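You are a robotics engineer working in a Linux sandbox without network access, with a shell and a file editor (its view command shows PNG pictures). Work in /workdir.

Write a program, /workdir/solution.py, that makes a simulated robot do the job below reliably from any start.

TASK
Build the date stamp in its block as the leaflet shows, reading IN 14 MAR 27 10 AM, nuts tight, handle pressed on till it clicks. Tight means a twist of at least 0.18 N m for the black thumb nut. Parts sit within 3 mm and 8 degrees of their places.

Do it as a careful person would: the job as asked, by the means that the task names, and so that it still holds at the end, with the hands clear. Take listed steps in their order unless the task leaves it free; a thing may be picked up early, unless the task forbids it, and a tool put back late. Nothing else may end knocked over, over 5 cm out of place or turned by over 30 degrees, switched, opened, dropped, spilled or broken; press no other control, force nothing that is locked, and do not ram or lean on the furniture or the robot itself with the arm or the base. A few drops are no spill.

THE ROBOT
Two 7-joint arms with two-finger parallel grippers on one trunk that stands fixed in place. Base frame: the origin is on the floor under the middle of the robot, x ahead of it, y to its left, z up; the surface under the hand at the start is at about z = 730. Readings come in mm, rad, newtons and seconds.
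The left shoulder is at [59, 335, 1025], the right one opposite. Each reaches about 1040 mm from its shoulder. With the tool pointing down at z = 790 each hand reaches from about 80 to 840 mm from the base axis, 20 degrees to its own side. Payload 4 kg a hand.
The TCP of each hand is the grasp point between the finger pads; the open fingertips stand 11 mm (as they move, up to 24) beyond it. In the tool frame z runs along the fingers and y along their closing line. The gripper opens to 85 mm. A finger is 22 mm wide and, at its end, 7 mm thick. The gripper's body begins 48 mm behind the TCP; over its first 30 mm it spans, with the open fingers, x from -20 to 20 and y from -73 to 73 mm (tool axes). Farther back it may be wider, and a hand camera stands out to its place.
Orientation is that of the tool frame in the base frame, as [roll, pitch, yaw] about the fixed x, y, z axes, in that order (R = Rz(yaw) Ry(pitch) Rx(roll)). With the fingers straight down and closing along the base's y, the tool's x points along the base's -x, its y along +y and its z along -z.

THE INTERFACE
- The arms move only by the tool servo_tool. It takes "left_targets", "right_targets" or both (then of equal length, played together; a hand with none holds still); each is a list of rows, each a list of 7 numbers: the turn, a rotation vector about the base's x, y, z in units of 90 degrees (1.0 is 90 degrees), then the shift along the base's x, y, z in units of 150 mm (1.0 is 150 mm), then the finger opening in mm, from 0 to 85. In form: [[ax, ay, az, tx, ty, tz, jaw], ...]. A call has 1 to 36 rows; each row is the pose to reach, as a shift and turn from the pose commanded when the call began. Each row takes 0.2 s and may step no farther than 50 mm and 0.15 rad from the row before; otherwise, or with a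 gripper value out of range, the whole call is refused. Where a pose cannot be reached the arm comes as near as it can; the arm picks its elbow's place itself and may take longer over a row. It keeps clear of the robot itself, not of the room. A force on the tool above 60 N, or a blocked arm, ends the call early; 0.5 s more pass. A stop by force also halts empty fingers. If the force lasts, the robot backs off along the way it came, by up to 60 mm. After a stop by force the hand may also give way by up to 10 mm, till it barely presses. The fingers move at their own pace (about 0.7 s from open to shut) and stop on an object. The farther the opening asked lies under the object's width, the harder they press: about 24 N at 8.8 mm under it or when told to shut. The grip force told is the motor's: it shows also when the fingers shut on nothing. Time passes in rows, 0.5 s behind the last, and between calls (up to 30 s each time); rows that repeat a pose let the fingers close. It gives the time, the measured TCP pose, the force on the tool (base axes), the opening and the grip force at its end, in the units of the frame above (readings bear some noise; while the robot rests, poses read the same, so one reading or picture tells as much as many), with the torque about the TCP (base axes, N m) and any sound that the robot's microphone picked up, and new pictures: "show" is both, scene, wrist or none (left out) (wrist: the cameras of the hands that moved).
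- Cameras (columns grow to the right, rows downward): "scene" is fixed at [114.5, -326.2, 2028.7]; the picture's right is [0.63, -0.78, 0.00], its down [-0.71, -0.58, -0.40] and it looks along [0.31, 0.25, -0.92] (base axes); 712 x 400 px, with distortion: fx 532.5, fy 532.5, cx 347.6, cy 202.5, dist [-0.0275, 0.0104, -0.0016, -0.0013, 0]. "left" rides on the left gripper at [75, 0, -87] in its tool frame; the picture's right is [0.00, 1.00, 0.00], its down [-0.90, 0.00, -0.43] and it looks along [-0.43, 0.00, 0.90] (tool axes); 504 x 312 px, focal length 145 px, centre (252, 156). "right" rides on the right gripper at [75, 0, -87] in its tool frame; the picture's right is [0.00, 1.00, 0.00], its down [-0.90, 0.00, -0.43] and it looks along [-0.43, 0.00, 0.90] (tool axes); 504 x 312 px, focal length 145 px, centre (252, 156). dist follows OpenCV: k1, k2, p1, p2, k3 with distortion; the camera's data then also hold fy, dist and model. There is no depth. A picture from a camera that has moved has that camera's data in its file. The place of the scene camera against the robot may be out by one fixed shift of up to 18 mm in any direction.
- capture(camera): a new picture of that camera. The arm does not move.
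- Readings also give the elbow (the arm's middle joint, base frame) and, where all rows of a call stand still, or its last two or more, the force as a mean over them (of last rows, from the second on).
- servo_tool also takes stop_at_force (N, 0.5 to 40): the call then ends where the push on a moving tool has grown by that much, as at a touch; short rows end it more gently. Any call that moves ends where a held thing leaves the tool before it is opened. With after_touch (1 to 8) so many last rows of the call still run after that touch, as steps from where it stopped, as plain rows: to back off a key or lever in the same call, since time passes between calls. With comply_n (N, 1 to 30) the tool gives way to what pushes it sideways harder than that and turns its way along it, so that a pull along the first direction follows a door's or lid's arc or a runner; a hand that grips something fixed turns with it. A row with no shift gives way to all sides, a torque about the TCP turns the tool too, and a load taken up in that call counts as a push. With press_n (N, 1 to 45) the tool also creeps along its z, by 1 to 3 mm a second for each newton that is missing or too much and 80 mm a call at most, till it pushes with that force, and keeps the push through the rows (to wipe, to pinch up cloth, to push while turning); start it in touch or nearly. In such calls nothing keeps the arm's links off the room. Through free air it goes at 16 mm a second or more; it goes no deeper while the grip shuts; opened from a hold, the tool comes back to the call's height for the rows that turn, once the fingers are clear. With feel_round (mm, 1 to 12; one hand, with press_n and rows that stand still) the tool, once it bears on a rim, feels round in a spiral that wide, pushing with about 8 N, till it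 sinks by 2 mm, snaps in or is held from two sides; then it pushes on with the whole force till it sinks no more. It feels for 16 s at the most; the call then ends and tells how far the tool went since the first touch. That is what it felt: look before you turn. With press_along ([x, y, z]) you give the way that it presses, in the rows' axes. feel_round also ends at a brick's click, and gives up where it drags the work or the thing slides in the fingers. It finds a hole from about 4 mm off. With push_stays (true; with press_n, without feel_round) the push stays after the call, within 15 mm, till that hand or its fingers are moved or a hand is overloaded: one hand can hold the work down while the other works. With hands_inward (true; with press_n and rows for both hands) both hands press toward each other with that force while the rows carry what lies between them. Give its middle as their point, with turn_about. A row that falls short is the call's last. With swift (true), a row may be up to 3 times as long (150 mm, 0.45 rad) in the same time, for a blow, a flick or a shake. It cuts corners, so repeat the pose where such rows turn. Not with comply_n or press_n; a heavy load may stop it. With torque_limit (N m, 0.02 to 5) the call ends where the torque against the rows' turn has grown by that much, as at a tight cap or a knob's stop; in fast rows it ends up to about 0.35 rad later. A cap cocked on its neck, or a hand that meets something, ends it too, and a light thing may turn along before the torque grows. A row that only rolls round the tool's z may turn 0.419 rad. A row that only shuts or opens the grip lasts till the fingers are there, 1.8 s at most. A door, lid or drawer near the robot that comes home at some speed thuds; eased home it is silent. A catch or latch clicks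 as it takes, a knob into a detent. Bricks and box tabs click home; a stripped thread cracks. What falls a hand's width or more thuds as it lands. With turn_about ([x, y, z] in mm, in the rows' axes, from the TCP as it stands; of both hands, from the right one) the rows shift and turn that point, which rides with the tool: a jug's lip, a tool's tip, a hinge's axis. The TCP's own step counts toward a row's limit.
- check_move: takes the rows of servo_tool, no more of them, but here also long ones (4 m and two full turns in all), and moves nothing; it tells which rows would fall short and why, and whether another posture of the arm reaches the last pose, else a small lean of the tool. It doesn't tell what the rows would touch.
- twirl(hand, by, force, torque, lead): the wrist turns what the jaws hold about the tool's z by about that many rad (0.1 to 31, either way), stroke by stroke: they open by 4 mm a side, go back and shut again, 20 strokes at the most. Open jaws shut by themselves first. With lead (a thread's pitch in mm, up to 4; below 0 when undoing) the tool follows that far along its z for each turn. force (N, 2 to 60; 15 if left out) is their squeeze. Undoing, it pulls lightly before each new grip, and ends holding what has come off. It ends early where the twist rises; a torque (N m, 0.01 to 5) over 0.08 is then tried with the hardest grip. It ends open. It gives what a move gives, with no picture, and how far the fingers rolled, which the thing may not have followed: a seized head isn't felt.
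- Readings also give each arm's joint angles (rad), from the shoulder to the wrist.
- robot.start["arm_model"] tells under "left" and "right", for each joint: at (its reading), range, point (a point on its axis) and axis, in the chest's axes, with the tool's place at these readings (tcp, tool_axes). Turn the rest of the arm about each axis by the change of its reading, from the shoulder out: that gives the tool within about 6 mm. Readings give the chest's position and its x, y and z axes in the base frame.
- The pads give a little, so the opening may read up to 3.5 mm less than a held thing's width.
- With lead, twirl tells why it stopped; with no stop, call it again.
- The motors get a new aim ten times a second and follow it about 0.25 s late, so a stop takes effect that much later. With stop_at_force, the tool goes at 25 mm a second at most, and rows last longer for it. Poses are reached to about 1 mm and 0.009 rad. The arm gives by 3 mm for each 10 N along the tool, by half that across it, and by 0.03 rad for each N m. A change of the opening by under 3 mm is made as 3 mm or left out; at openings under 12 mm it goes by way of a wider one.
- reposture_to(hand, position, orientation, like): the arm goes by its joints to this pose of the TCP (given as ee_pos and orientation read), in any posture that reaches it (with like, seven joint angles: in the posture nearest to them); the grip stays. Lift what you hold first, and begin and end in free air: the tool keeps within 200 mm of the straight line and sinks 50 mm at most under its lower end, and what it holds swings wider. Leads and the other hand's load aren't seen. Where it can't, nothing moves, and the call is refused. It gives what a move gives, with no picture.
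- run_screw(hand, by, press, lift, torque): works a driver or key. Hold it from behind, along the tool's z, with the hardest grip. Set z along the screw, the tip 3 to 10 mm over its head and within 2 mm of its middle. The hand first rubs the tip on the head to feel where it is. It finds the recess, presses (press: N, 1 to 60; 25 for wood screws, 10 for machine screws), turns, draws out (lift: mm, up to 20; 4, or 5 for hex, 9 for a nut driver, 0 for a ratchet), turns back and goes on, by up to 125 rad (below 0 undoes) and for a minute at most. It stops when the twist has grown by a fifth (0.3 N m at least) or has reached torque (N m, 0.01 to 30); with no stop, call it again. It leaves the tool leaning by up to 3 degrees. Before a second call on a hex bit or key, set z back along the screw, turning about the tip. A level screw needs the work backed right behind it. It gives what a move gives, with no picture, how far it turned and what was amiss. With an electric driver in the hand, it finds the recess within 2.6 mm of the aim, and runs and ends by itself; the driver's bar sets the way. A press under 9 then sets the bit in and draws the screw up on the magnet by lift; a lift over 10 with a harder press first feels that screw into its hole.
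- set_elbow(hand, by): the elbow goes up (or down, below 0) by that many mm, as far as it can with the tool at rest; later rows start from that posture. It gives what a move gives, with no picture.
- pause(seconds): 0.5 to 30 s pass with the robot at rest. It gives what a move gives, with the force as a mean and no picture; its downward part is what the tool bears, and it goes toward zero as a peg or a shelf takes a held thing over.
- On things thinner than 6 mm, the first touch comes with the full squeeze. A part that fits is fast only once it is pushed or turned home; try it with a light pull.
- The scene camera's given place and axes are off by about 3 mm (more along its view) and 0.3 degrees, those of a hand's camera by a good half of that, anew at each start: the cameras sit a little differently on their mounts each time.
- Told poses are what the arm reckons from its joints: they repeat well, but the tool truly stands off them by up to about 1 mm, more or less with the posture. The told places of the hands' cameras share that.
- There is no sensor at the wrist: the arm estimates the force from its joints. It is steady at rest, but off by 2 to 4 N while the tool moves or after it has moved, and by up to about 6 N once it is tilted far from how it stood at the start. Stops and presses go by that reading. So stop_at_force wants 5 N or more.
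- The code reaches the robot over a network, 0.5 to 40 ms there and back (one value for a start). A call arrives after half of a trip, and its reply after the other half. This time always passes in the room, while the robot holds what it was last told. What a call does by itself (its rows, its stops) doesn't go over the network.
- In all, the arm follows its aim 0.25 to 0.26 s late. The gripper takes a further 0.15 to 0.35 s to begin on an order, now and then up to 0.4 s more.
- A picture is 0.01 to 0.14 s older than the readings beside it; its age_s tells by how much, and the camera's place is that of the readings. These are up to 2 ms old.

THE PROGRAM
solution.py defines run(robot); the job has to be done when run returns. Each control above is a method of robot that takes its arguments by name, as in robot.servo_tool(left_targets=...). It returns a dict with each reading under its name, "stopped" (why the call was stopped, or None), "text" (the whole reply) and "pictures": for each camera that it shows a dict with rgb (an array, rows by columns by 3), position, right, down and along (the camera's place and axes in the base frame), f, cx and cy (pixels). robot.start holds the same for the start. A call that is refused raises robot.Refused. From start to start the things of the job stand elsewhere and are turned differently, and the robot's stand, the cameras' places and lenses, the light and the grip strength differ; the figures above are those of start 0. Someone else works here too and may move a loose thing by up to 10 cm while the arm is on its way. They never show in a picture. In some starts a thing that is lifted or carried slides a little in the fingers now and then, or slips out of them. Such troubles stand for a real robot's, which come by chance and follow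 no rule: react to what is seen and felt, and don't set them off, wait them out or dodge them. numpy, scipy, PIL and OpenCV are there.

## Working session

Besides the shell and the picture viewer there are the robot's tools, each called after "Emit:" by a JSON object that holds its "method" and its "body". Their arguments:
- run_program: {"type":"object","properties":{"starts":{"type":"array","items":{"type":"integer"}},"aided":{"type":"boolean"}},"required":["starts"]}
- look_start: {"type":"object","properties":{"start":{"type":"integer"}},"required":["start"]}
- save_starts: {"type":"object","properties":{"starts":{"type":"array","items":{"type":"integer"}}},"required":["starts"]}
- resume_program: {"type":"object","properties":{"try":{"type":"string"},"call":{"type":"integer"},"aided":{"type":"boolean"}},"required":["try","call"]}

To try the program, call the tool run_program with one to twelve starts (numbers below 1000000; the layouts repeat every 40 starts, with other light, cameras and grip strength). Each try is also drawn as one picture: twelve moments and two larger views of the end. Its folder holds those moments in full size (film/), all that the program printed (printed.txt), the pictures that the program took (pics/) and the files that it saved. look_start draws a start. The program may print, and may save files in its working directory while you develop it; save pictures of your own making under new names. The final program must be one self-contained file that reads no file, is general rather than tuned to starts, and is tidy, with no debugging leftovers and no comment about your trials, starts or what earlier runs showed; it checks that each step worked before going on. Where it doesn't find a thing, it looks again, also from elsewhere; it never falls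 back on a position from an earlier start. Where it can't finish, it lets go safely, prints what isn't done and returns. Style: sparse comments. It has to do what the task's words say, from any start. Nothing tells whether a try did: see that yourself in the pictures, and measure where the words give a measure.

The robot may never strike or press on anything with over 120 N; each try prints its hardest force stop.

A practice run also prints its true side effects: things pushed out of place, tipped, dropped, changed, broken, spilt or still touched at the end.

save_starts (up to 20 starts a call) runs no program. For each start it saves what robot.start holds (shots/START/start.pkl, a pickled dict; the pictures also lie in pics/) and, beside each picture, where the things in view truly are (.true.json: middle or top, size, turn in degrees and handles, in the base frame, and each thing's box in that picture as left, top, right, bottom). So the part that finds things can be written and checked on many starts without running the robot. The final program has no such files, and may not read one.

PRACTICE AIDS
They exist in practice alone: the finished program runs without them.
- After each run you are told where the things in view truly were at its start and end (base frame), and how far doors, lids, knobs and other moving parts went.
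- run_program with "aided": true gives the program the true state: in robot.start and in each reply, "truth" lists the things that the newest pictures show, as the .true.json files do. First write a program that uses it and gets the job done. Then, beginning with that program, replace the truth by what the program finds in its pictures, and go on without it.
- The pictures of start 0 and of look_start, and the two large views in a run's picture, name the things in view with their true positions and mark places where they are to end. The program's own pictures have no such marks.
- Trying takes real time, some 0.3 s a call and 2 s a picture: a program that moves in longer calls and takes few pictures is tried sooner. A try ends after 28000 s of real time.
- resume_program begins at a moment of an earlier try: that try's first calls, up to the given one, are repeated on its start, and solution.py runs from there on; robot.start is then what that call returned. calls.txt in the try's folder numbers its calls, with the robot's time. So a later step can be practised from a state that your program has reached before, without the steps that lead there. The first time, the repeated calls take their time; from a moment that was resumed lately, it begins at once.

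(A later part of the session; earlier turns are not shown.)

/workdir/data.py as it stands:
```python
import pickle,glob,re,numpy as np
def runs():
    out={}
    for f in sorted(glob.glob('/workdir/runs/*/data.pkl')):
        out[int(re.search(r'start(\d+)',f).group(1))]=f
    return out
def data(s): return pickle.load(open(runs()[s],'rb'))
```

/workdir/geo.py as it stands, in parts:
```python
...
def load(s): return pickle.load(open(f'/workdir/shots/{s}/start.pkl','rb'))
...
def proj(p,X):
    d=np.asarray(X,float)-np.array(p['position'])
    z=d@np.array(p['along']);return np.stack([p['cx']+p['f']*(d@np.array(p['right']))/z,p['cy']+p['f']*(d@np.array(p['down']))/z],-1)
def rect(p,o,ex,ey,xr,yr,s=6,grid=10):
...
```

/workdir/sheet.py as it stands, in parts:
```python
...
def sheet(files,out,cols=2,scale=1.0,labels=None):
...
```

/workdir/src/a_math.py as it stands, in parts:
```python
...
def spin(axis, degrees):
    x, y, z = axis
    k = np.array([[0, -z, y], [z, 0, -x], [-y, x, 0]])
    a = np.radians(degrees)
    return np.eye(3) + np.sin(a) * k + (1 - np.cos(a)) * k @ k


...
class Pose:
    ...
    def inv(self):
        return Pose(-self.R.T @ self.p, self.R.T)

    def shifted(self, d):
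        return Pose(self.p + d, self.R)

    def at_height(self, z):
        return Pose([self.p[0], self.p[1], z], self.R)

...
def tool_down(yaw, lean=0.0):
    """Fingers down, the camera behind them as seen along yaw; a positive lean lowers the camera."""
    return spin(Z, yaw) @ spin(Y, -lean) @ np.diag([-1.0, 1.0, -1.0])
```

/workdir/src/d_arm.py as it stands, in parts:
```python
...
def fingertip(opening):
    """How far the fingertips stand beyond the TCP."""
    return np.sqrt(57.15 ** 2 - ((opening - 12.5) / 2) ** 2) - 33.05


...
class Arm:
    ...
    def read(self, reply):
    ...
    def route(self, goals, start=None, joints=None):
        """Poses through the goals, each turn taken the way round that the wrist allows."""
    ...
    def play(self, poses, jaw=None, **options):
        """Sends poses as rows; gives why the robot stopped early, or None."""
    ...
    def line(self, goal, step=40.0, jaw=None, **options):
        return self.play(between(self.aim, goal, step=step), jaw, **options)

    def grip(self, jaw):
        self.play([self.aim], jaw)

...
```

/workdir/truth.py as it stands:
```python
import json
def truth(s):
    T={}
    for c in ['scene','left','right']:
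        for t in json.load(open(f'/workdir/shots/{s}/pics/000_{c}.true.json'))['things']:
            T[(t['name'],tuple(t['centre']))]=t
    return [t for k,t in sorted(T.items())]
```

View /workdir/v/a.png

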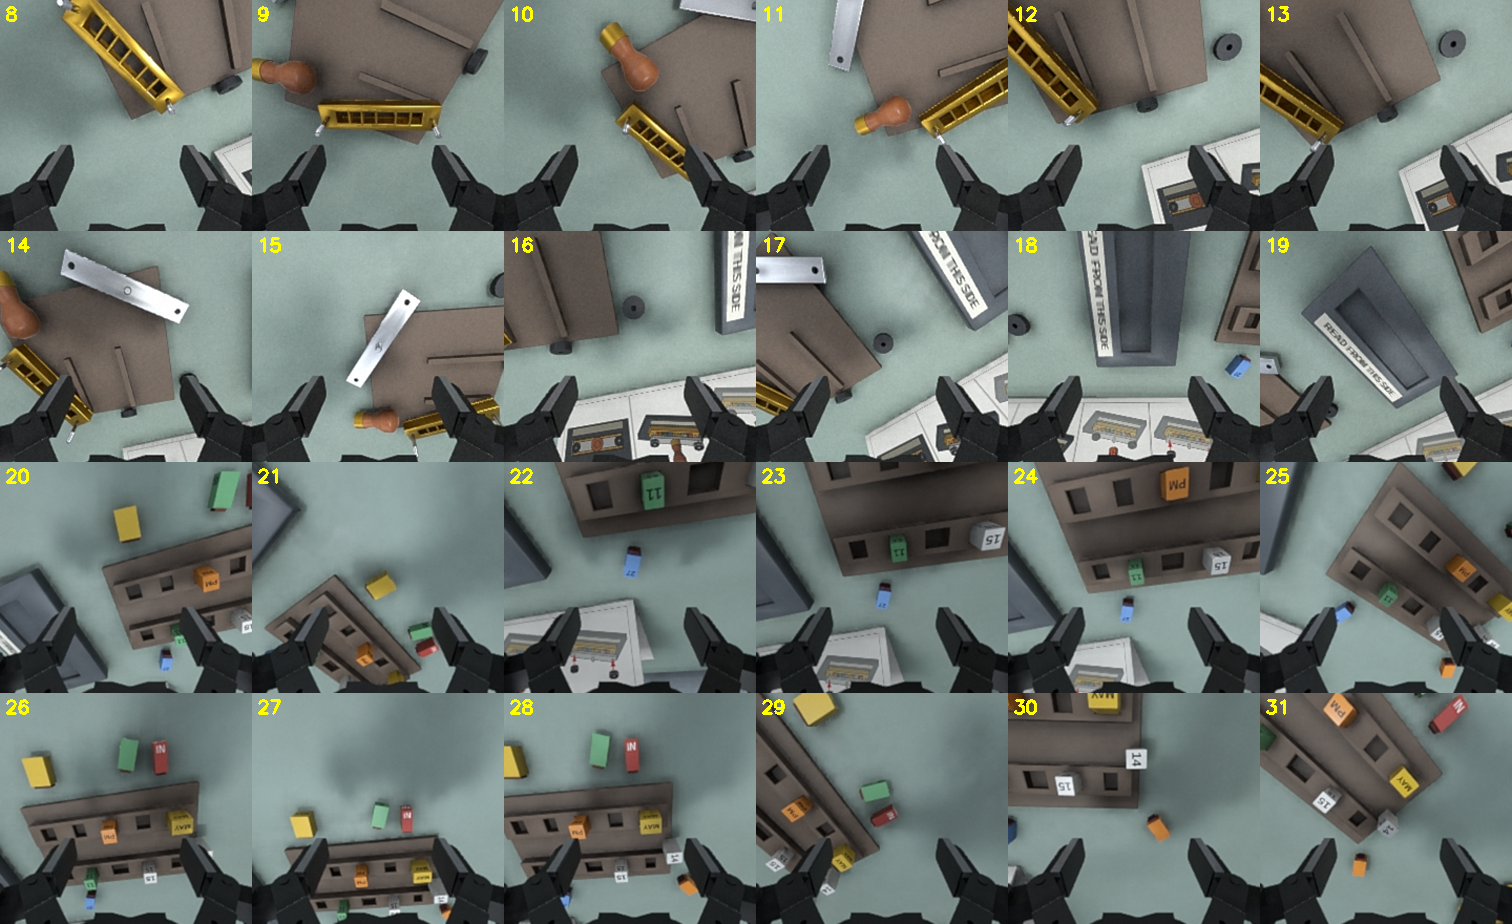

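```bash
cd /workdir; python -c "
from truth import *
for s in (14,15,16,26,37):
  print(s,[(t['centre'],t['yaw']) for t in truth(s) if t['name']=='setting block'])
"
cat > t1.py <<'E'

CAMERA=np.array([75.,0,-87]);CAMERA_AXES=np.eye(3)
def run(robot):
    L,R=Arm(robot,'left'),Arm(robot,'right')
    def go(A,goals,jaw=85):
        poses,j,room=A.route(goals);r=A.play(poses,jaw)
        if r or room<0: print('trouble',r,room,goals[-1].p)
    go(L,[Pose([380,520,950],tool_down(45))])
    def blk():
        return [t for t in robot.capture(camera='right')['truth'] if t['name']=='setting block'][0]
    go(R,[Pose([620,-80,860],tool_down(0))]);b=blk()
    go(R,[Pose([b['centre'][0]-30,b['centre'][1],800],tool_down(0))]);b=blk();print(b)
    B=Pose(b['centre'],spin(Z,b['yaw']))
    opts=[(np.linalg.norm(B(p)-R.shoulder),p,y,w) for p,y,w in (([81.5,0,0],90,21),([-81.5,0,0],90,21),([0,35,0],0,34),([0,-35,0],0,34))]
    _,p,y,w=min(opts);yaw=(b['yaw']+y+150)%180-150
    g=Pose(B(p),tool_down(yaw)).at_height(745.5+fingertip(w))
    go(R,[g.at_height(800)],w+14);print(R.line(g,stop_at_force=8),R.pose.p)
    R.grip(0);print(R.width,R.force)
    for i in range(4):
        print(R.line(R.aim.shifted(np.array([-25.,-8,0])),step=4),R.force,R.width,R.reply['right_moment']);b=blk();print(b['centre'],b['yaw'])
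    R.grip(w+14);R.line(R.aim.at_height(850));print(blk())
E
cat src/a_math.py src/d_arm.py t1.py > solution.py
```

```text
14 [([675.0, -33.0, 740.0], -170.0)]
15 [([707.0, -80.0, 740.0], -177.0)]
16 [([661.0, -35.0, 740.0], 28.0)]
26 [([694.0, -64.0, 740.0], -14.0)]
37 [([689.0, 25.0, 740.0], -20.0)]
```

Emit:
{"method": "run_program", "body": {"starts": [15], "aided": true}}

```text
start 15: the program ran to its end; ended at 22 s after 19 calls; force stops 0; side effects: none; picture: runs/015_start15/film.png
truly, at the start (base frame, mm): setting block middle [707.0, -80.0, 740.0], turned -177.0 degrees; stamp head middle [640.0, -285.0, 765.0], turned 9.0 degrees; red type slug middle [782.0, 51.0, 745.0], turned 89.0 degrees; white type slug middle [633.0, 125.0, 745.0], turned -6.0 degrees; yellow type slug middle [770.0, 103.0, 753.0], turned 2.0 degrees; blue type slug middle [706.0, 163.0, 753.0], turned -64.0 degrees; green type slug middle [706.0, 198.0, 753.0], turned -13.0 degrees; orange type slug middle [779.0, 269.0, 737.0], turned 120.0 degrees; clamp bar middle [776.0, -311.0, 756.0], turned -88.0 degrees; black thumb nut middle [642.0, -208.0, 740.0], turned -16.0 degrees; black thumb nut middle [746.0, -417.0, 741.0], turned -5.0 degrees; stamp handle middle [597.0, -348.0, 745.0], turned 170.0 degrees; yellow type slug middle [675.0, 212.0, 753.0], turned -90.0 degrees; orange type slug middle [675.0, 140.0, 753.0], turned -90.0 degrees; type case middle [707.0, 140.0, 739.0], turned -90.0 degrees; white type slug middle [739.0, 176.0, 753.0], turned -90.0 degrees
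truly, at the end (base frame, mm): setting block middle [692.0, -85.0, 740.0], turned -177.0 degrees; stamp head middle [640.0, -285.0, 765.0], turned 9.0 degrees; red type slug middle [782.0, 51.0, 745.0], turned 89.0 degrees; white type slug middle [633.0, 125.0, 745.0], turned -6.0 degrees; yellow type slug middle [770.0, 103.0, 753.0], turned 2.0 degrees; blue type slug middle [706.0, 163.0, 753.0], turned -64.0 degrees; green type slug middle [706.0, 198.0, 753.0], turned -13.0 degrees; orange type slug middle [779.0, 269.0, 737.0], turned 120.0 degrees; clamp bar middle [776.0, -311.0, 756.0], turned -88.0 degrees; black thumb nut middle [642.0, -208.0, 740.0], turned -16.0 degrees; black thumb nut middle [746.0, -417.0, 741.0], turned -5.0 degrees; stamp handle middle [597.0, -348.0, 745.0], turned 170.0 degrees; stamp board middle [711.0, -313.0, 738.0], turned -88.0 degrees; orange type slug middle [675.0, 140.0, 753.0], turned -90.0 degrees; green type slug middle [739.0, 104.0, 753.0], turned -90.0 degrees; type case middle [707.0, 140.0, 739.0], turned -90.0 degrees
{'name': 'setting block', 'centre': [707.0, -80.0, 740.0], 'size': [184.0, 104.0, 20.0], 'yaw': -177.0, 'tilt': 0, 'foot_top_z': [730.0, 750.0]}
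None [625.8 -84.2 769.5]
21.1 [-0.6  1.1  1.6]
stopped in row 7 (right hand): the held thing left the tool; the commanded pose is now the measured one [ 1.6 -0.4  0.9] 0.0 [0.19, 0.21, -0.04]
[692.0, -85.0, 740.0] -177.0
None [1.8 1.3 1.2] 0.0 [-0.14, 0.32, -0.05]
[692.0, -85.0, 740.0] -177.0
None [0.9 1.2 1.4] 0.0 [-0.09, 0.08, 0.0]
[692.0, -85.0, 740.0] -177.0
None [1.6 0.  0.9] 0.0 [0.03, 0.21, -0.14]
[692.0, -85.0, 740.0] -177.0
{'name': 'setting block', 'centre': [692.0, -85.0, 740.0], 'size': [184.0, 104.0, 20.0], 'yaw': -177.0, 'tilt': 0, 'foot_top_z': [730.0, 750.0]}
```

```bash
cd /workdir; python - <<'E'
s=open('t1.py').read()
i=s.index("    opts=")
s=s[:i]+'''    g=Pose(B([50,0,0]),tool_down((b['yaw']+150)%180-150)).at_height(745.5+fingertip(18))
    go(R,[g.at_height(800)],18);print(R.line(g,stop_at_force=8),R.pose.p,R.width)
    for i in range(5):
        print(R.line(R.aim.shifted(np.array([-25.,-8,0])),step=4),R.pose.p,R.force,R.width,R.reply['right_moment']);b=blk();print(b['centre'],b['yaw'])
    R.line(R.aim.shifted(np.array([3,1,0])));R.line(R.aim.at_height(850));print(blk())
'''
open('t1.py','w').write(s)
E
cat src/a_math.py src/d_arm.py t1.py > solution.py
```

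```text
(no output)
```

Emit:
{"method": "run_program", "body": {"starts": [15], "aided": true}}

```text
start 15: the program ran to its end; ended at 22 s after 20 calls; force stops 0; side effects: none; picture: runs/016_start15/film.png
truly, at the start (base frame, mm): setting block middle [707.0, -80.0, 740.0], turned -177.0 degrees; stamp head middle [640.0, -285.0, 765.0], turned 9.0 degrees; red type slug middle [782.0, 51.0, 745.0], turned 89.0 degrees; white type slug middle [633.0, 125.0, 745.0], turned -6.0 degrees; yellow type slug middle [770.0, 103.0, 753.0], turned 2.0 degrees; blue type slug middle [706.0, 163.0, 753.0], turned -64.0 degrees; green type slug middle [706.0, 198.0, 753.0], turned -13.0 degrees; orange type slug middle [779.0, 269.0, 737.0], turned 120.0 degrees; clamp bar middle [776.0, -311.0, 756.0], turned -88.0 degrees; black thumb nut middle [642.0, -208.0, 740.0], turned -16.0 degrees; black thumb nut middle [746.0, -417.0, 741.0], turned -5.0 degrees; stamp handle middle [597.0, -348.0, 745.0], turned 170.0 degrees; yellow type slug middle [675.0, 212.0, 753.0], turned -90.0 degrees; orange type slug middle [675.0, 140.0, 753.0], turned -90.0 degrees; type case middle [707.0, 140.0, 739.0], turned -90.0 degrees; white type slug middle [739.0, 176.0, 753.0], turned -90.0 degrees
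truly, at the end (base frame, mm): setting block middle [706.0, -80.0, 740.0], turned -177.0 degrees; stamp head middle [640.0, -285.0, 765.0], turned 9.0 degrees; red type slug middle [782.0, 51.0, 745.0], turned 89.0 degrees; white type slug middle [633.0, 125.0, 745.0], turned -6.0 degrees; yellow type slug middle [770.0, 103.0, 753.0], turned 2.0 degrees; blue type slug middle [706.0, 163.0, 753.0], turned -64.0 degrees; green type slug middle [706.0, 198.0, 753.0], turned -13.0 degrees; orange type slug middle [779.0, 269.0, 737.0], turned 120.0 degrees; clamp bar middle [776.0, -311.0, 756.0], turned -88.0 degrees; black thumb nut middle [642.0, -208.0, 740.0], turned -16.0 degrees; black thumb nut middle [746.0, -417.0, 741.0], turned -5.0 degrees; stamp handle middle [597.0, -348.0, 745.0], turned 170.0 degrees; stamp board middle [711.0, -313.0, 738.0], turned -88.0 degrees; orange type slug middle [675.0, 140.0, 753.0], turned -90.0 degrees; green type slug middle [739.0, 104.0, 753.0], turned -90.0 degrees; type case middle [707.0, 140.0, 739.0], turned -90.0 degrees
{'name': 'setting block', 'centre': [707.0, -80.0, 740.0], 'size': [184.0, 104.0, 20.0], 'yaw': -177.0, 'tilt': 0, 'foot_top_z': [730.0, 750.0]}
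None [657.4 -82.6 769.6] 18.4
fell short [635.5 -91.1 774.3] [3.1 0.9 5.6] 18.9 [0.07, 0.0, 0.01]
[706.0, -80.0, 740.0] -177.0
None [610.2 -98.8 774.3] [6.2 1.7 7.2] 18.9 [0.04, 0.4, -0.11]
[706.0, -80.0, 740.0] -177.0
fell short [ 582.6 -107.3  769.3] [1.1 0.9 1.6] 18.4 [-0.09, 0.27, -0.01]
[706.0, -80.0, 740.0] -177.0
None [ 557.8 -114.9  769.4] [ 0.7 -0.6  2.1] 18.4 [0.24, 0.12, 0.06]
[706.0, -80.0, 740.0] -177.0
None [ 532.  -123.2  769.4] [1.8 0.3 0.4] 18.4 [-0.04, 0.24, -0.06]
[706.0, -80.0, 740.0] -177.0
{'name': 'setting block', 'centre': [706.0, -80.0, 740.0], 'size': [184.0, 104.0, 20.0], 'yaw': -177.0, 'tilt': 0, 'foot_top_z': [730.0, 750.0]}
```

```bash
cd /workdir; python - <<'E'
s=open('t1.py').read()
i=s.index("    g=Pose(B([50")
s=s[:i]+'''    g=Pose(B([30,0,0]),tool_down((b['yaw']+150)%180-150)).at_height(742+fingertip(18))
    go(R,[g.at_height(800)],18);R.line(g.shifted(6*Z));print(R.line(g,stop_at_force=8),R.pose.p,R.width)
    for i,d in enumerate(([-25,0,0],[-25,0,0],[0,-25,0],[-25,-10,0],[-25,0,0])):
        print(R.line(R.aim.shifted(np.array(d,float)),step=3,press_n=15),R.pose.p,R.force,R.width,R.reply['right_moment']);b=blk();print(b['centre'],b['yaw'])
    R.line(R.aim.at_height(850));print(blk())
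'''
open('t1.py','w').write(s)
E
cat src/a_math.py src/d_arm.py t1.py > solution.py
```

```text
(no output)
```

Emit:
{"method": "run_program", "body": {"starts": [15], "aided": true}}

```text
start 15: the program ran to its end; ended at 25 s after 20 calls; force stops 0; side effects: none; picture: runs/017_start15/film.png
truly, at the start (base frame, mm): setting block middle [707.0, -80.0, 740.0], turned -177.0 degrees; stamp head middle [640.0, -285.0, 765.0], turned 9.0 degrees; red type slug middle [782.0, 51.0, 745.0], turned 89.0 degrees; white type slug middle [633.0, 125.0, 745.0], turned -6.0 degrees; yellow type slug middle [770.0, 103.0, 753.0], turned 2.0 degrees; blue type slug middle [706.0, 163.0, 753.0], turned -64.0 degrees; green type slug middle [706.0, 198.0, 753.0], turned -13.0 degrees; orange type slug middle [779.0, 269.0, 737.0], turned 120.0 degrees; clamp bar middle [776.0, -311.0, 756.0], turned -88.0 degrees; black thumb nut middle [642.0, -208.0, 740.0], turned -16.0 degrees; black thumb nut middle [746.0, -417.0, 741.0], turned -5.0 degrees; stamp handle middle [597.0, -348.0, 745.0], turned 170.0 degrees; yellow type slug middle [675.0, 212.0, 753.0], turned -90.0 degrees; orange type slug middle [675.0, 140.0, 753.0], turned -90.0 degrees; type case middle [707.0, 140.0, 739.0], turned -90.0 degrees; white type slug middle [739.0, 176.0, 753.0], turned -90.0 degrees
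truly, at the end (base frame, mm): setting block middle [643.0, -95.0, 740.0], turned -178.0 degrees; stamp head middle [640.0, -285.0, 765.0], turned 9.0 degrees; red type slug middle [782.0, 51.0, 745.0], turned 89.0 degrees; white type slug middle [633.0, 125.0, 745.0], turned -6.0 degrees; yellow type slug middle [770.0, 103.0, 753.0], turned 2.0 degrees; blue type slug middle [706.0, 163.0, 753.0], turned -64.0 degrees; green type slug middle [706.0, 198.0, 753.0], turned -13.0 degrees; orange type slug middle [779.0, 269.0, 737.0], turned 120.0 degrees; clamp bar middle [776.0, -311.0, 756.0], turned -88.0 degrees; black thumb nut middle [642.0, -208.0, 740.0], turned -16.0 degrees; black thumb nut middle [746.0, -417.0, 741.0], turned -5.0 degrees; stamp handle middle [597.0, -348.0, 745.0], turned 170.0 degrees; stamp board middle [711.0, -313.0, 738.0], turned -88.0 degrees; green type slug middle [739.0, 104.0, 753.0], turned -90.0 degrees; orange type slug middle [675.0, 140.0, 753.0], turned -90.0 degrees; type case middle [707.0, 140.0, 739.0], turned -90.0 degrees
{'name': 'setting block', 'centre': [707.0, -80.0, 740.0], 'size': [184.0, 104.0, 20.0], 'yaw': -177.0, 'tilt': 0, 'foot_top_z': [730.0, 750.0]}
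None [677.  -81.6 768.3] 17.6
None [660.7 -82.  768.4] [11.1  0.5 16.6] 17.6 [-0.07, 0.34, 0.05]
[707.0, -80.0, 740.0] -177.0
None [640.8 -82.8 768.7] [19.9  1.6 13.2] 17.6 [-0.12, 0.11, 0.0]
[701.0, -80.0, 740.0] -177.0
None [637.2 -98.4 768.3] [15.   9.7 12.9] 18.4 [0.44, 0.08, 0.08]
[697.0, -82.0, 740.0] -177.0
None [ 618.3 -112.   768.4] [21.9  8.2 16.8] 16.3 [0.16, -0.04, -0.29]
[678.0, -90.0, 740.0] -176.0
None [ 591.5 -116.8  768.5] [18.1  1.5 11.1] 20.3 [0.27, -0.17, -0.3]
[651.0, -94.0, 740.0] -177.0
{'name': 'setting block', 'centre': [643.0, -95.0, 740.0], 'size': [184.0, 104.0, 20.0], 'yaw': -178.0, 'tilt': 0, 'foot_top_z': [730.0, 750.0]}
```

```bash
cd /workdir
python - <<'E'
from geo import *;from sheet import *
ims=[];cols=[]
for s in range(40):
    st=load(s)
    for h in('left','right'):
        im=st['pictures'][h]['rgb'];ims.append(im.astype(np.float32))
        cols.append(np.median(im[20:60,200:300].reshape(-1,3),0))
    if s<3: print(st['left_grip_width'],st['right_grip_width'],{k:v for k,v in st['pictures']['left'].items() if k!='rgb'},st['left_ee_pos'])
cols=np.array(cols);print(cols.mean(0),cols.std(0),np.log(cols[:,0]/cols[:,1]).round(2)[:24],np.log(cols[:,2]/cols[:,1]).round(2)[:24],cols[:24,1])
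m=np.median(ims,0);np.save('/tmp/med.npy',m)
a=np.clip(m[165:312,120:384]*1.5,0,255).astype(np.uint8)[:,:,::-1]
b=np.clip(ims[0][165:312,120:384]*1.5,0,255).astype(np.uint8)[:,:,::-1]
sheet([a,b],'v/a.png',1,3.2)
E
```

```text
85.2 85.2 {'position': array([ 418.2,  227.4, 1063.4]), 'right': array([ 0.0012,  1.    , -0.0011]), 'down': array([ 9.027e-01, -7.000e-04,  4.303e-01]), 'along': array([ 0.4303, -0.0015, -0.9027]), 'f': 145.2, 'cx': 252.0, 'cy': 156.0, 'age_s': 0.03} [493.0, 227.3, 975.3]
85.1 85.1 {'position': array([ 437.5,  182. , 1085.5]), 'right': array([-0.0042,  1.    ,  0.0012]), 'down': array([0.9022, 0.0033, 0.4313]), 'along': array([ 0.4313,  0.0029, -0.9022]), 'f': 145.2, 'cx': 252.0, 'cy': 156.0, 'age_s': 0.04} [512.5, 181.7, 997.5]
85.3 85.3 {'position': array([ 437.6,  182.3, 1126.9]), 'right': array([-1.0e-04,  1.0e+00, -1.1e-03]), 'down': array([9.023e-01, 6.000e-04, 4.311e-01]), 'along': array([ 0.4311, -0.001 , -0.9023]), 'f': 145.2, 'cx': 252.0, 'cy': 156.0, 'age_s': 0.04} [512.4, 181.9, 1038.5]
[129.15    142.31875 131.29375] [27.76029088 31.0345819  29.39586427] [-0.03 -0.07 -0.15 -0.08 -0.16 -0.14 -0.14 -0.12 -0.08 -0.06 -0.11  0.02
  0.03 -0.12 -0.11 -0.11 -0.04 -0.03  0.07  0.05 -0.11 -0.13 -0.11 -0.1 ] [-0.19 -0.14 -0.05 -0.08 -0.07 -0.07 -0.01 -0.03 -0.12 -0.09 -0.12 -0.22
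 -0.15 -0.06 -0.08 -0.08 -0.09 -0.1  -0.2  -0.22 -0.06 -0.06 -0.1  -0.12] [131.5 151.  187.  173.  156.  134.  141.  166.  133.  137.  173.  146.
 109.  163.  138.  152.  165.  179.  103.   60.  129.  136.  121.  135. ]
```

View /workdir/v/a.png

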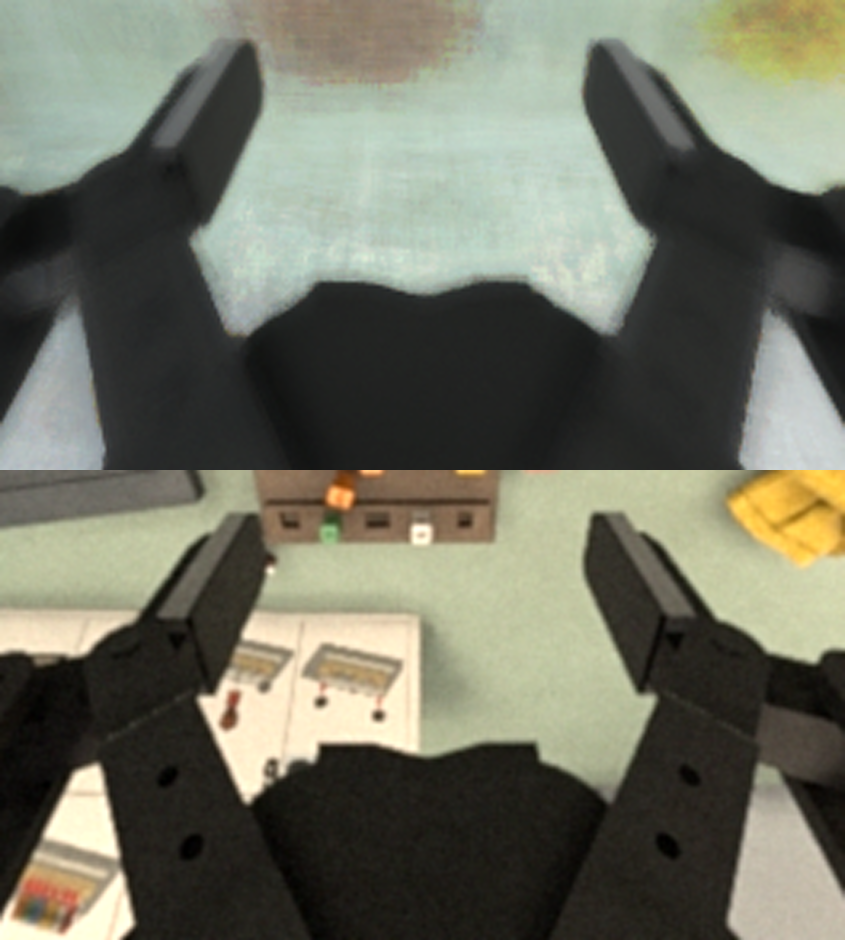

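```bash
cd /workdir; cat src/a_math.py > /tmp/am.py; cat > stats.py <<'E'
import sys;sys.path.insert(0,'/tmp')
from am import *
from data import *;from geo import proj
import collections
S=collections.defaultdict(list)
def box(n,size):
    g=np.random.default_rng(0).uniform(-1,1,(n,3));return g*np.array(size)/2
for s in runs():
    D=data(s)
    p=D['pics'][9];T=Pose(p['p'],p['R']);C=T.inv()@Pose(p['position'],np.array([p['right'],p['down'],p['along']]).T)
    if s in(1,2): print(s,C.p.round(2),C.R.round(4).tolist())
    for p in D['pics']:
        im=cv2.GaussianBlur(p['rgb'].astype(np.float32),(0,0),0.6)+1
        L=np.log(im[:175]).reshape(-1,3);a=L[:,0]-L[:,1];b=L[:,2]-L[:,1]
        ok=(a<0.02)&(a>-0.35)&(abs(b+0.08)<0.2)&(L[:,1]>4.2)
        tab=np.median(L[ok],0);hi=np.percentile(L[ok,1],70)
        S['tab%d%s'%(s,p['hand'][0])].append([[tab[0]-tab[1],tab[2]-tab[1],hi]])
        ref=tab+hi-tab[1]
        def add(k,X):
            uv=proj(p,X);d=(X-p['position'])@p['along'];m=(d>30)&(d<260)&(uv[:,0]>30)&(uv[:,0]<474)&(uv[:,1]>2)&(uv[:,1]<172)
            if m.any():
                v=np.log(im[uv[m,1].astype(int),uv[m,0].astype(int)])-ref
                S[k].append(np.c_[v[:,0]-v[:,1],v[:,2]-v[:,1],v.max(1)])
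        for t in p['truth']:
            P=Pose(t['centre'],spin(Z,t['yaw']));n=t['name']
            if 'slug' in n: add(n.split()[0],P(box(30,(7,7,7)))+[0,0,6*(t['tilt']==0)])
            elif 'block' in n: add('block',P(box(60,(170,20,0))+[0,36,10]));add('label',P(box(30,(140,1,0))+[0,-45.5,10]))
            elif 'case' in n: add('case',P(box(60,(190,20,0))+[0,0,-1]))
            elif 'nut' in n: add('nut',P(box(30,(12,12,6))))
            elif 'bar' in n and t['tilt']<6: add('bar',P(box(30,(100,12,0))-[0,0,4]))
            elif 'head' in n and t['tilt']<9: add('head',P(box(40,(120,26,0))-[0,0,13]))
            elif 'handle' in n: add('handle',P(box(30,(8,8,8))))
        add('table',np.array([[400,0,730.]])+box(100,(100,700,0)))
for k,v in S.items():
    v=np.vstack(v);print('%-8s'%k,*['%s %s'%(n,np.percentile(v[:,i],[3,15,50,85,97]).round(2)) for i,n in enumerate('abv')])
E
python stats.py
```

```text
1 [ 7.51e+01  2.00e-02 -8.77e+01] [[0.0019, -0.9034, -0.429], [1.0, 0.0008, 0.0026], [-0.0019, -0.4288, 0.9034]]Traceback (most recent call last):
  File "/workdir/stats.py", line 25, in <module>
    P=Pose(t['centre'],spin(Z,t['yaw']));n=t['name']
                              ~^^^^^^^
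KeyError: 'yaw'
```

```bash
cd /workdir; sed -i "s/spin(Z,t\['yaw'\]));n=/spin(Z,t.get('yaw',0)));n=/" stats.py; python stats.py; python -c "
from data import *
for t in data(3)['truth']: print(t) if 'slug' not in t['name'] and 'nut' not in t['name'] else 0"
```

```text
1 [ 7.51e+01  2.00e-02 -8.77e+01] [[0.0019, -0.9034, -0.429], [1.0, 0.0008, 0.0026], [-0.0019, -0.4288, 0.9034]]
2 [ 74.98  -0.3  -87.8 ] [[0.0014, -0.9028, -0.43], [1.0, 0.0007, 0.0019], [-0.0014, -0.4299, 0.9028]]
tab1l    a [-0.16 -0.16 -0.15 -0.15 -0.15] b [-0.06 -0.06 -0.06 -0.05 -0.05] v [5.07 5.11 5.18 5.25 5.28]
table    a [-0.02 -0.01 -0.    0.01  0.02] b [-0.01 -0.01  0.    0.01  0.01] v [-0.32 -0.16 -0.02  0.04  0.09]
block    a [0.01 0.03 0.04 0.06 0.08] b [0.08 0.09 0.11 0.12 0.13] v [-0.76 -0.6  -0.41 -0.3  -0.18]
label    a [0.02 0.07 0.1  0.12 0.13] b [0.   0.01 0.02 0.05 0.1 ] v [-0.51 -0.27  0.16  0.46  0.53]
red      a [0.27 0.5  0.82 0.95 1.05] b [-0.15 -0.08 -0.02  0.02  0.05] v [-0.77 -0.39  0.11  0.31  0.48]
white    a [0.07 0.09 0.1  0.12 0.14] b [-0.02  0.01  0.04  0.05  0.07] v [-0.6  -0.32  0.06  0.41  0.55]
yellow   a [0.22 0.25 0.27 0.28 0.34] b [-1.26 -1.01 -0.82 -0.65 -0.32] v [-0.5  -0.12  0.31  0.46  0.53]
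blue     a [-0.27 -0.24 -0.2  -0.15 -0.06] b [0.29 0.34 0.38 0.42 0.44] v [-0.68 -0.19  0.24  0.38  0.44]
green    a [-0.43 -0.36 -0.3  -0.24 -0.06] b [-0.38 -0.33 -0.25 -0.21 -0.07] v [-0.93 -0.65 -0.19  0.06  0.2 ]
orange   a [0.36 0.48 0.55 0.62 0.67] b [-1.26 -1.03 -0.73 -0.47 -0.18] v [-0.42 -0.22  0.16  0.45  0.54]
case     a [-0.09  0.2   0.22  0.25  0.66] b [-0.89 -0.08 -0.04 -0.02  0.06] v [-1.12 -0.83 -0.45 -0.22  0.23]
nut      a [-0.01  0.04  0.07  0.1   0.14] b [0.01 0.06 0.09 0.11 0.16] v [-2.76 -1.51 -1.02 -0.69 -0.29]
tab1r    a [-0.09 -0.09 -0.09 -0.08 -0.08] b [-0.08 -0.08 -0.08 -0.08 -0.07] v [4.92 4.97 5.04 5.14 5.17]
head     a [0.17 0.28 0.35 0.62 0.86] b [-2.66 -1.81 -0.98 -0.56 -0.06] v [-1.77 -1.27 -0.26  0.27  0.56]
handle   a [0.41 0.5  0.56 0.61 0.64] b [-0.43 -0.38 -0.3  -0.21 -0.12] v [-0.45 -0.29 -0.04  0.12  0.27]
tab14l   a [-0.15 -0.15 -0.15 -0.14 -0.14] b [-0.   -0.    0.    0.01  0.01] v [4.89 4.94 4.98 5.02 5.05]
tab14r   a [-0.12 -0.11 -0.11 -0.1  -0.1 ] b [-0.05 -0.05 -0.04 -0.04 -0.04] v [4.79 4.81 4.87 4.93 4.99]
bar      a [0.04 0.06 0.08 0.11 0.13] b [0.04 0.07 0.09 0.11 0.13] v [-0.55 -0.33  0.07  0.61  0.87]
tab2l    a [-0.16 -0.16 -0.15 -0.15 -0.15] b [-0.08 -0.07 -0.07 -0.07 -0.07] v [5.01 5.05 5.08 5.14 5.16]
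tab2r    a [-0.15 -0.15 -0.14 -0.14 -0.13] b [-0.08 -0.08 -0.08 -0.07 -0.07] v [4.86 4.9  4.95 5.04 5.08]
tab22l   a [-0.11 -0.11 -0.11 -0.1  -0.1 ] b [-0.09 -0.09 -0.09 -0.08 -0.08] v [4.77 4.81 4.86 4.92 4.92]
tab22r   a [-0.16 -0.16 -0.15 -0.14 -0.14] b [-0.08 -0.08 -0.08 -0.07 -0.07] v [4.79 4.81 4.87 4.92 4.97]
tab3l    a [-0.15 -0.14 -0.13 -0.13 -0.13] b [-0.02 -0.02 -0.02 -0.02 -0.01] v [4.92 4.96 5.05 5.1  5.12]
tab3r    a [-0.13 -0.13 -0.12 -0.12 -0.12] b [-0.04 -0.04 -0.04 -0.03 -0.03] v [5.05 5.08 5.13 5.16 5.21]
tab5l    a [-0.14 -0.13 -0.12 -0.11 -0.11] b [-0.13 -0.13 -0.12 -0.11 -0.11] v [4.83 4.85 4.98 5.09 5.11]
tab5r    a [-0.12 -0.11 -0.08 -0.07 -0.05] b [-0.16 -0.16 -0.15 -0.12 -0.12] v [4.62 4.72 4.88 5.07 5.1 ]
tab7l    a [-0.11 -0.11 -0.1  -0.1  -0.09] b [-0.08 -0.08 -0.08 -0.07 -0.07] v [4.87 4.9  4.94 5.   5.01]
tab7r    a [-0.12 -0.12 -0.12 -0.11 -0.1 ] b [-0.08 -0.08 -0.07 -0.07 -0.07] v [4.85 4.92 5.01 5.06 5.12]
{'name': 'setting block', 'centre': [669.0, -119.0, 740.0], 'size': [184.0, 104.0, 20.0], 'yaw': 6.0, 'tilt': 0, 'foot_top_z': [730.0, 750.0]}
{'name': 'stamp head', 'centre': [678.0, -455.0, 767.0], 'size': [140.0, 34.0, 50.0], 'yaw': -159.0, 'tilt': 7, 'foot_top_z': [737.0, 797.0]}
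{'name': 'clamp bar', 'centre': [577.0, -320.0, 748.0], 'size': [140.0, 24.0, 20.0], 'yaw': 55.0, 'tilt': 0, 'foot_top_z': [738.0, 758.0]}
{'name': 'stamp handle', 'centre': [565.0, -445.0, 750.0], 'size': [34.0, 34.0, 69.0], 'yaw': -108.0, 'tilt': 75, 'foot_top_z': [720.0, 781.0]}
{'name': 'yellow t-shirt', 'centre': [630.0, 494.0, 762.0], 'corners': [[529.0, 546.0, 733.0], [677.0, 377.0, 738.0], [729.0, 450.0, 732.0], [559.0, 594.0, 734.0]], 'top_z': 841.0, 'own_corners': [[551.0, 490.0, 731.0], [623.0, 499.0, 731.0], [679.0, 396.0, 731.0], [575.0, 571.0, 731.0]], 'lies_open': 0.21, 'neck': [714.0, 472.0, 735.0]}
{'name': 'type case', 'centre': [657.0, 90.0, 739.0], 'size': [200.0, 130.0, 19.0], 'yaw': -90.0, 'tilt': 0, 'foot_top_z': [730.0, 749.0]}
{'name': 'stamp board', 'centre': [656.0, -383.0, 738.0], 'size': [200.0, 190.0, 16.0], 'yaw': -90.0, 'tilt': 0, 'foot_top_z': [730.0, 746.0]}
{'name': 'stamp leaflet', 'centre': [929.0, -175.0, 863.0], 'size': [420.0, 193.0, 265.0], 'yaw': -84.0, 'tilt': 0, 'foot_top_z': [730.0, 995.0]}
```

```bash
cd /workdir; python - <<'E'
import sys;sys.path.insert(0,'/tmp')
from am import *
from geo import load
from data import *
np.set_printoptions(suppress=True,precision=4)
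for h in('left','right'):
  P=[];Rv=[]
  for s in range(40):
    st=load(s);p=st['pictures'][h]
    T=Pose(st[h+'_ee_pos'],Rotation.from_euler('xyz',st[h+'_orientation']).as_matrix())
    C=T.inv()@Pose(p['position'],np.array([p['right'],p['down'],p['along']]).T);P.append(C.p);Rv.append(C.R)
  print(h,np.mean(P,0),np.std(P,0),np.mean(Rv,0).round(4).tolist(),np.std(Rv,0).max())
for s in runs():
 for h in('left','right'):
  P=[];Rv=[]
  for p in data(s)['pics']:
    if p['hand']!=h: continue
    C=Pose(p['p'],p['R']).inv()@Pose(p['position'],np.array([p['right'],p['down'],p['along']]).T);P.append(C.p);Rv.append(C.R)
  if s in(1,3): print(s,h,np.mean(P,0),np.std(P,0),np.mean(Rv,0).round(4).tolist(),np.std(Rv,0).max().round(4))
E
```

```text
left [ 75.0386   0.0471 -88.0776] [0.3723 0.2951 0.1805] [[0.0003, -0.9026, -0.4304], [1.0, 0.0003, 0.0001], [-0.0, -0.4304, 0.9026]] 0.0010891918097513426
right [ 75.1046  -0.0034 -87.7232] [0.1365 0.1818 0.1701] [[0.0004, -0.9026, -0.4305], [1.0, 0.0004, 0.0], [0.0001, -0.4305, 0.9026]] 0.0011020559860024511
1 left [ 74.9289   0.182  -87.9067] [0.1862 0.1354 0.1639] [[0.0011, -0.9022, -0.4313], [1.0, 0.0006, 0.0013], [-0.001, -0.4313, 0.9022]] 0.0008
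1 right [ 75.0285   0.0198 -87.6731] [0.1517 0.1071 0.1652] [[0.0014, -0.9026, -0.4306], [1.0, 0.0008, 0.0016], [-0.0011, -0.4306, 0.9025]] 0.0012
3 left [ 74.6492   0.0361 -88.1666] [0.172  0.1788 0.1331] [[0.0006, -0.9027, -0.4303], [1.0, 0.0008, -0.0003], [0.0006, -0.4303, 0.9027]] 0.0005
3 right [ 75.0475  -0.0466 -87.6662] [0.124  0.1264 0.1758] [[0.0004, -0.9026, -0.4306], [1.0, 0.0004, 0.0], [0.0001, -0.4306, 0.9026]] 0.0006
```

```bash
cd /workdir; python - <<'E'
from truth import *;from data import *;from geo import *;from sheet import *
import collections
print(collections.Counter((t['name'],tuple(t['size'])) for s in range(40) for t in truth(s) if t['name'] in('stamp board','type case','stamp leaflet')))
print([(t['centre'][:2],t['yaw']) for s in range(40) for t in truth(s) if t['name'] in('stamp leaflet',)][:14])
print(sorted(t['yaw'] for s in range(40) for t in truth(s) if t['name'] in('stamp leaflet',)))
ims=[]
for s,i,n,z in((3,2,'type case',749),(3,6,'stamp board',746),(5,6,'stamp board',746)):
    D=data(s);t=[t for t in D['truth'] if t['name']==n][0];ex,ey=ax(t['yaw'])
    ims.append(rect(D['pics'][i],t['centre'][:2]+[z],ex,ey,(-115,115),(-115,115),2.2,20))
sheet(ims,'v/a.png',3)
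E
```

```text
Counter({('type case', (200.0, 130.0, 19.0)): 35, ('stamp board', (200.0, 190.0, 16.0)): 12})
[]
[]
```

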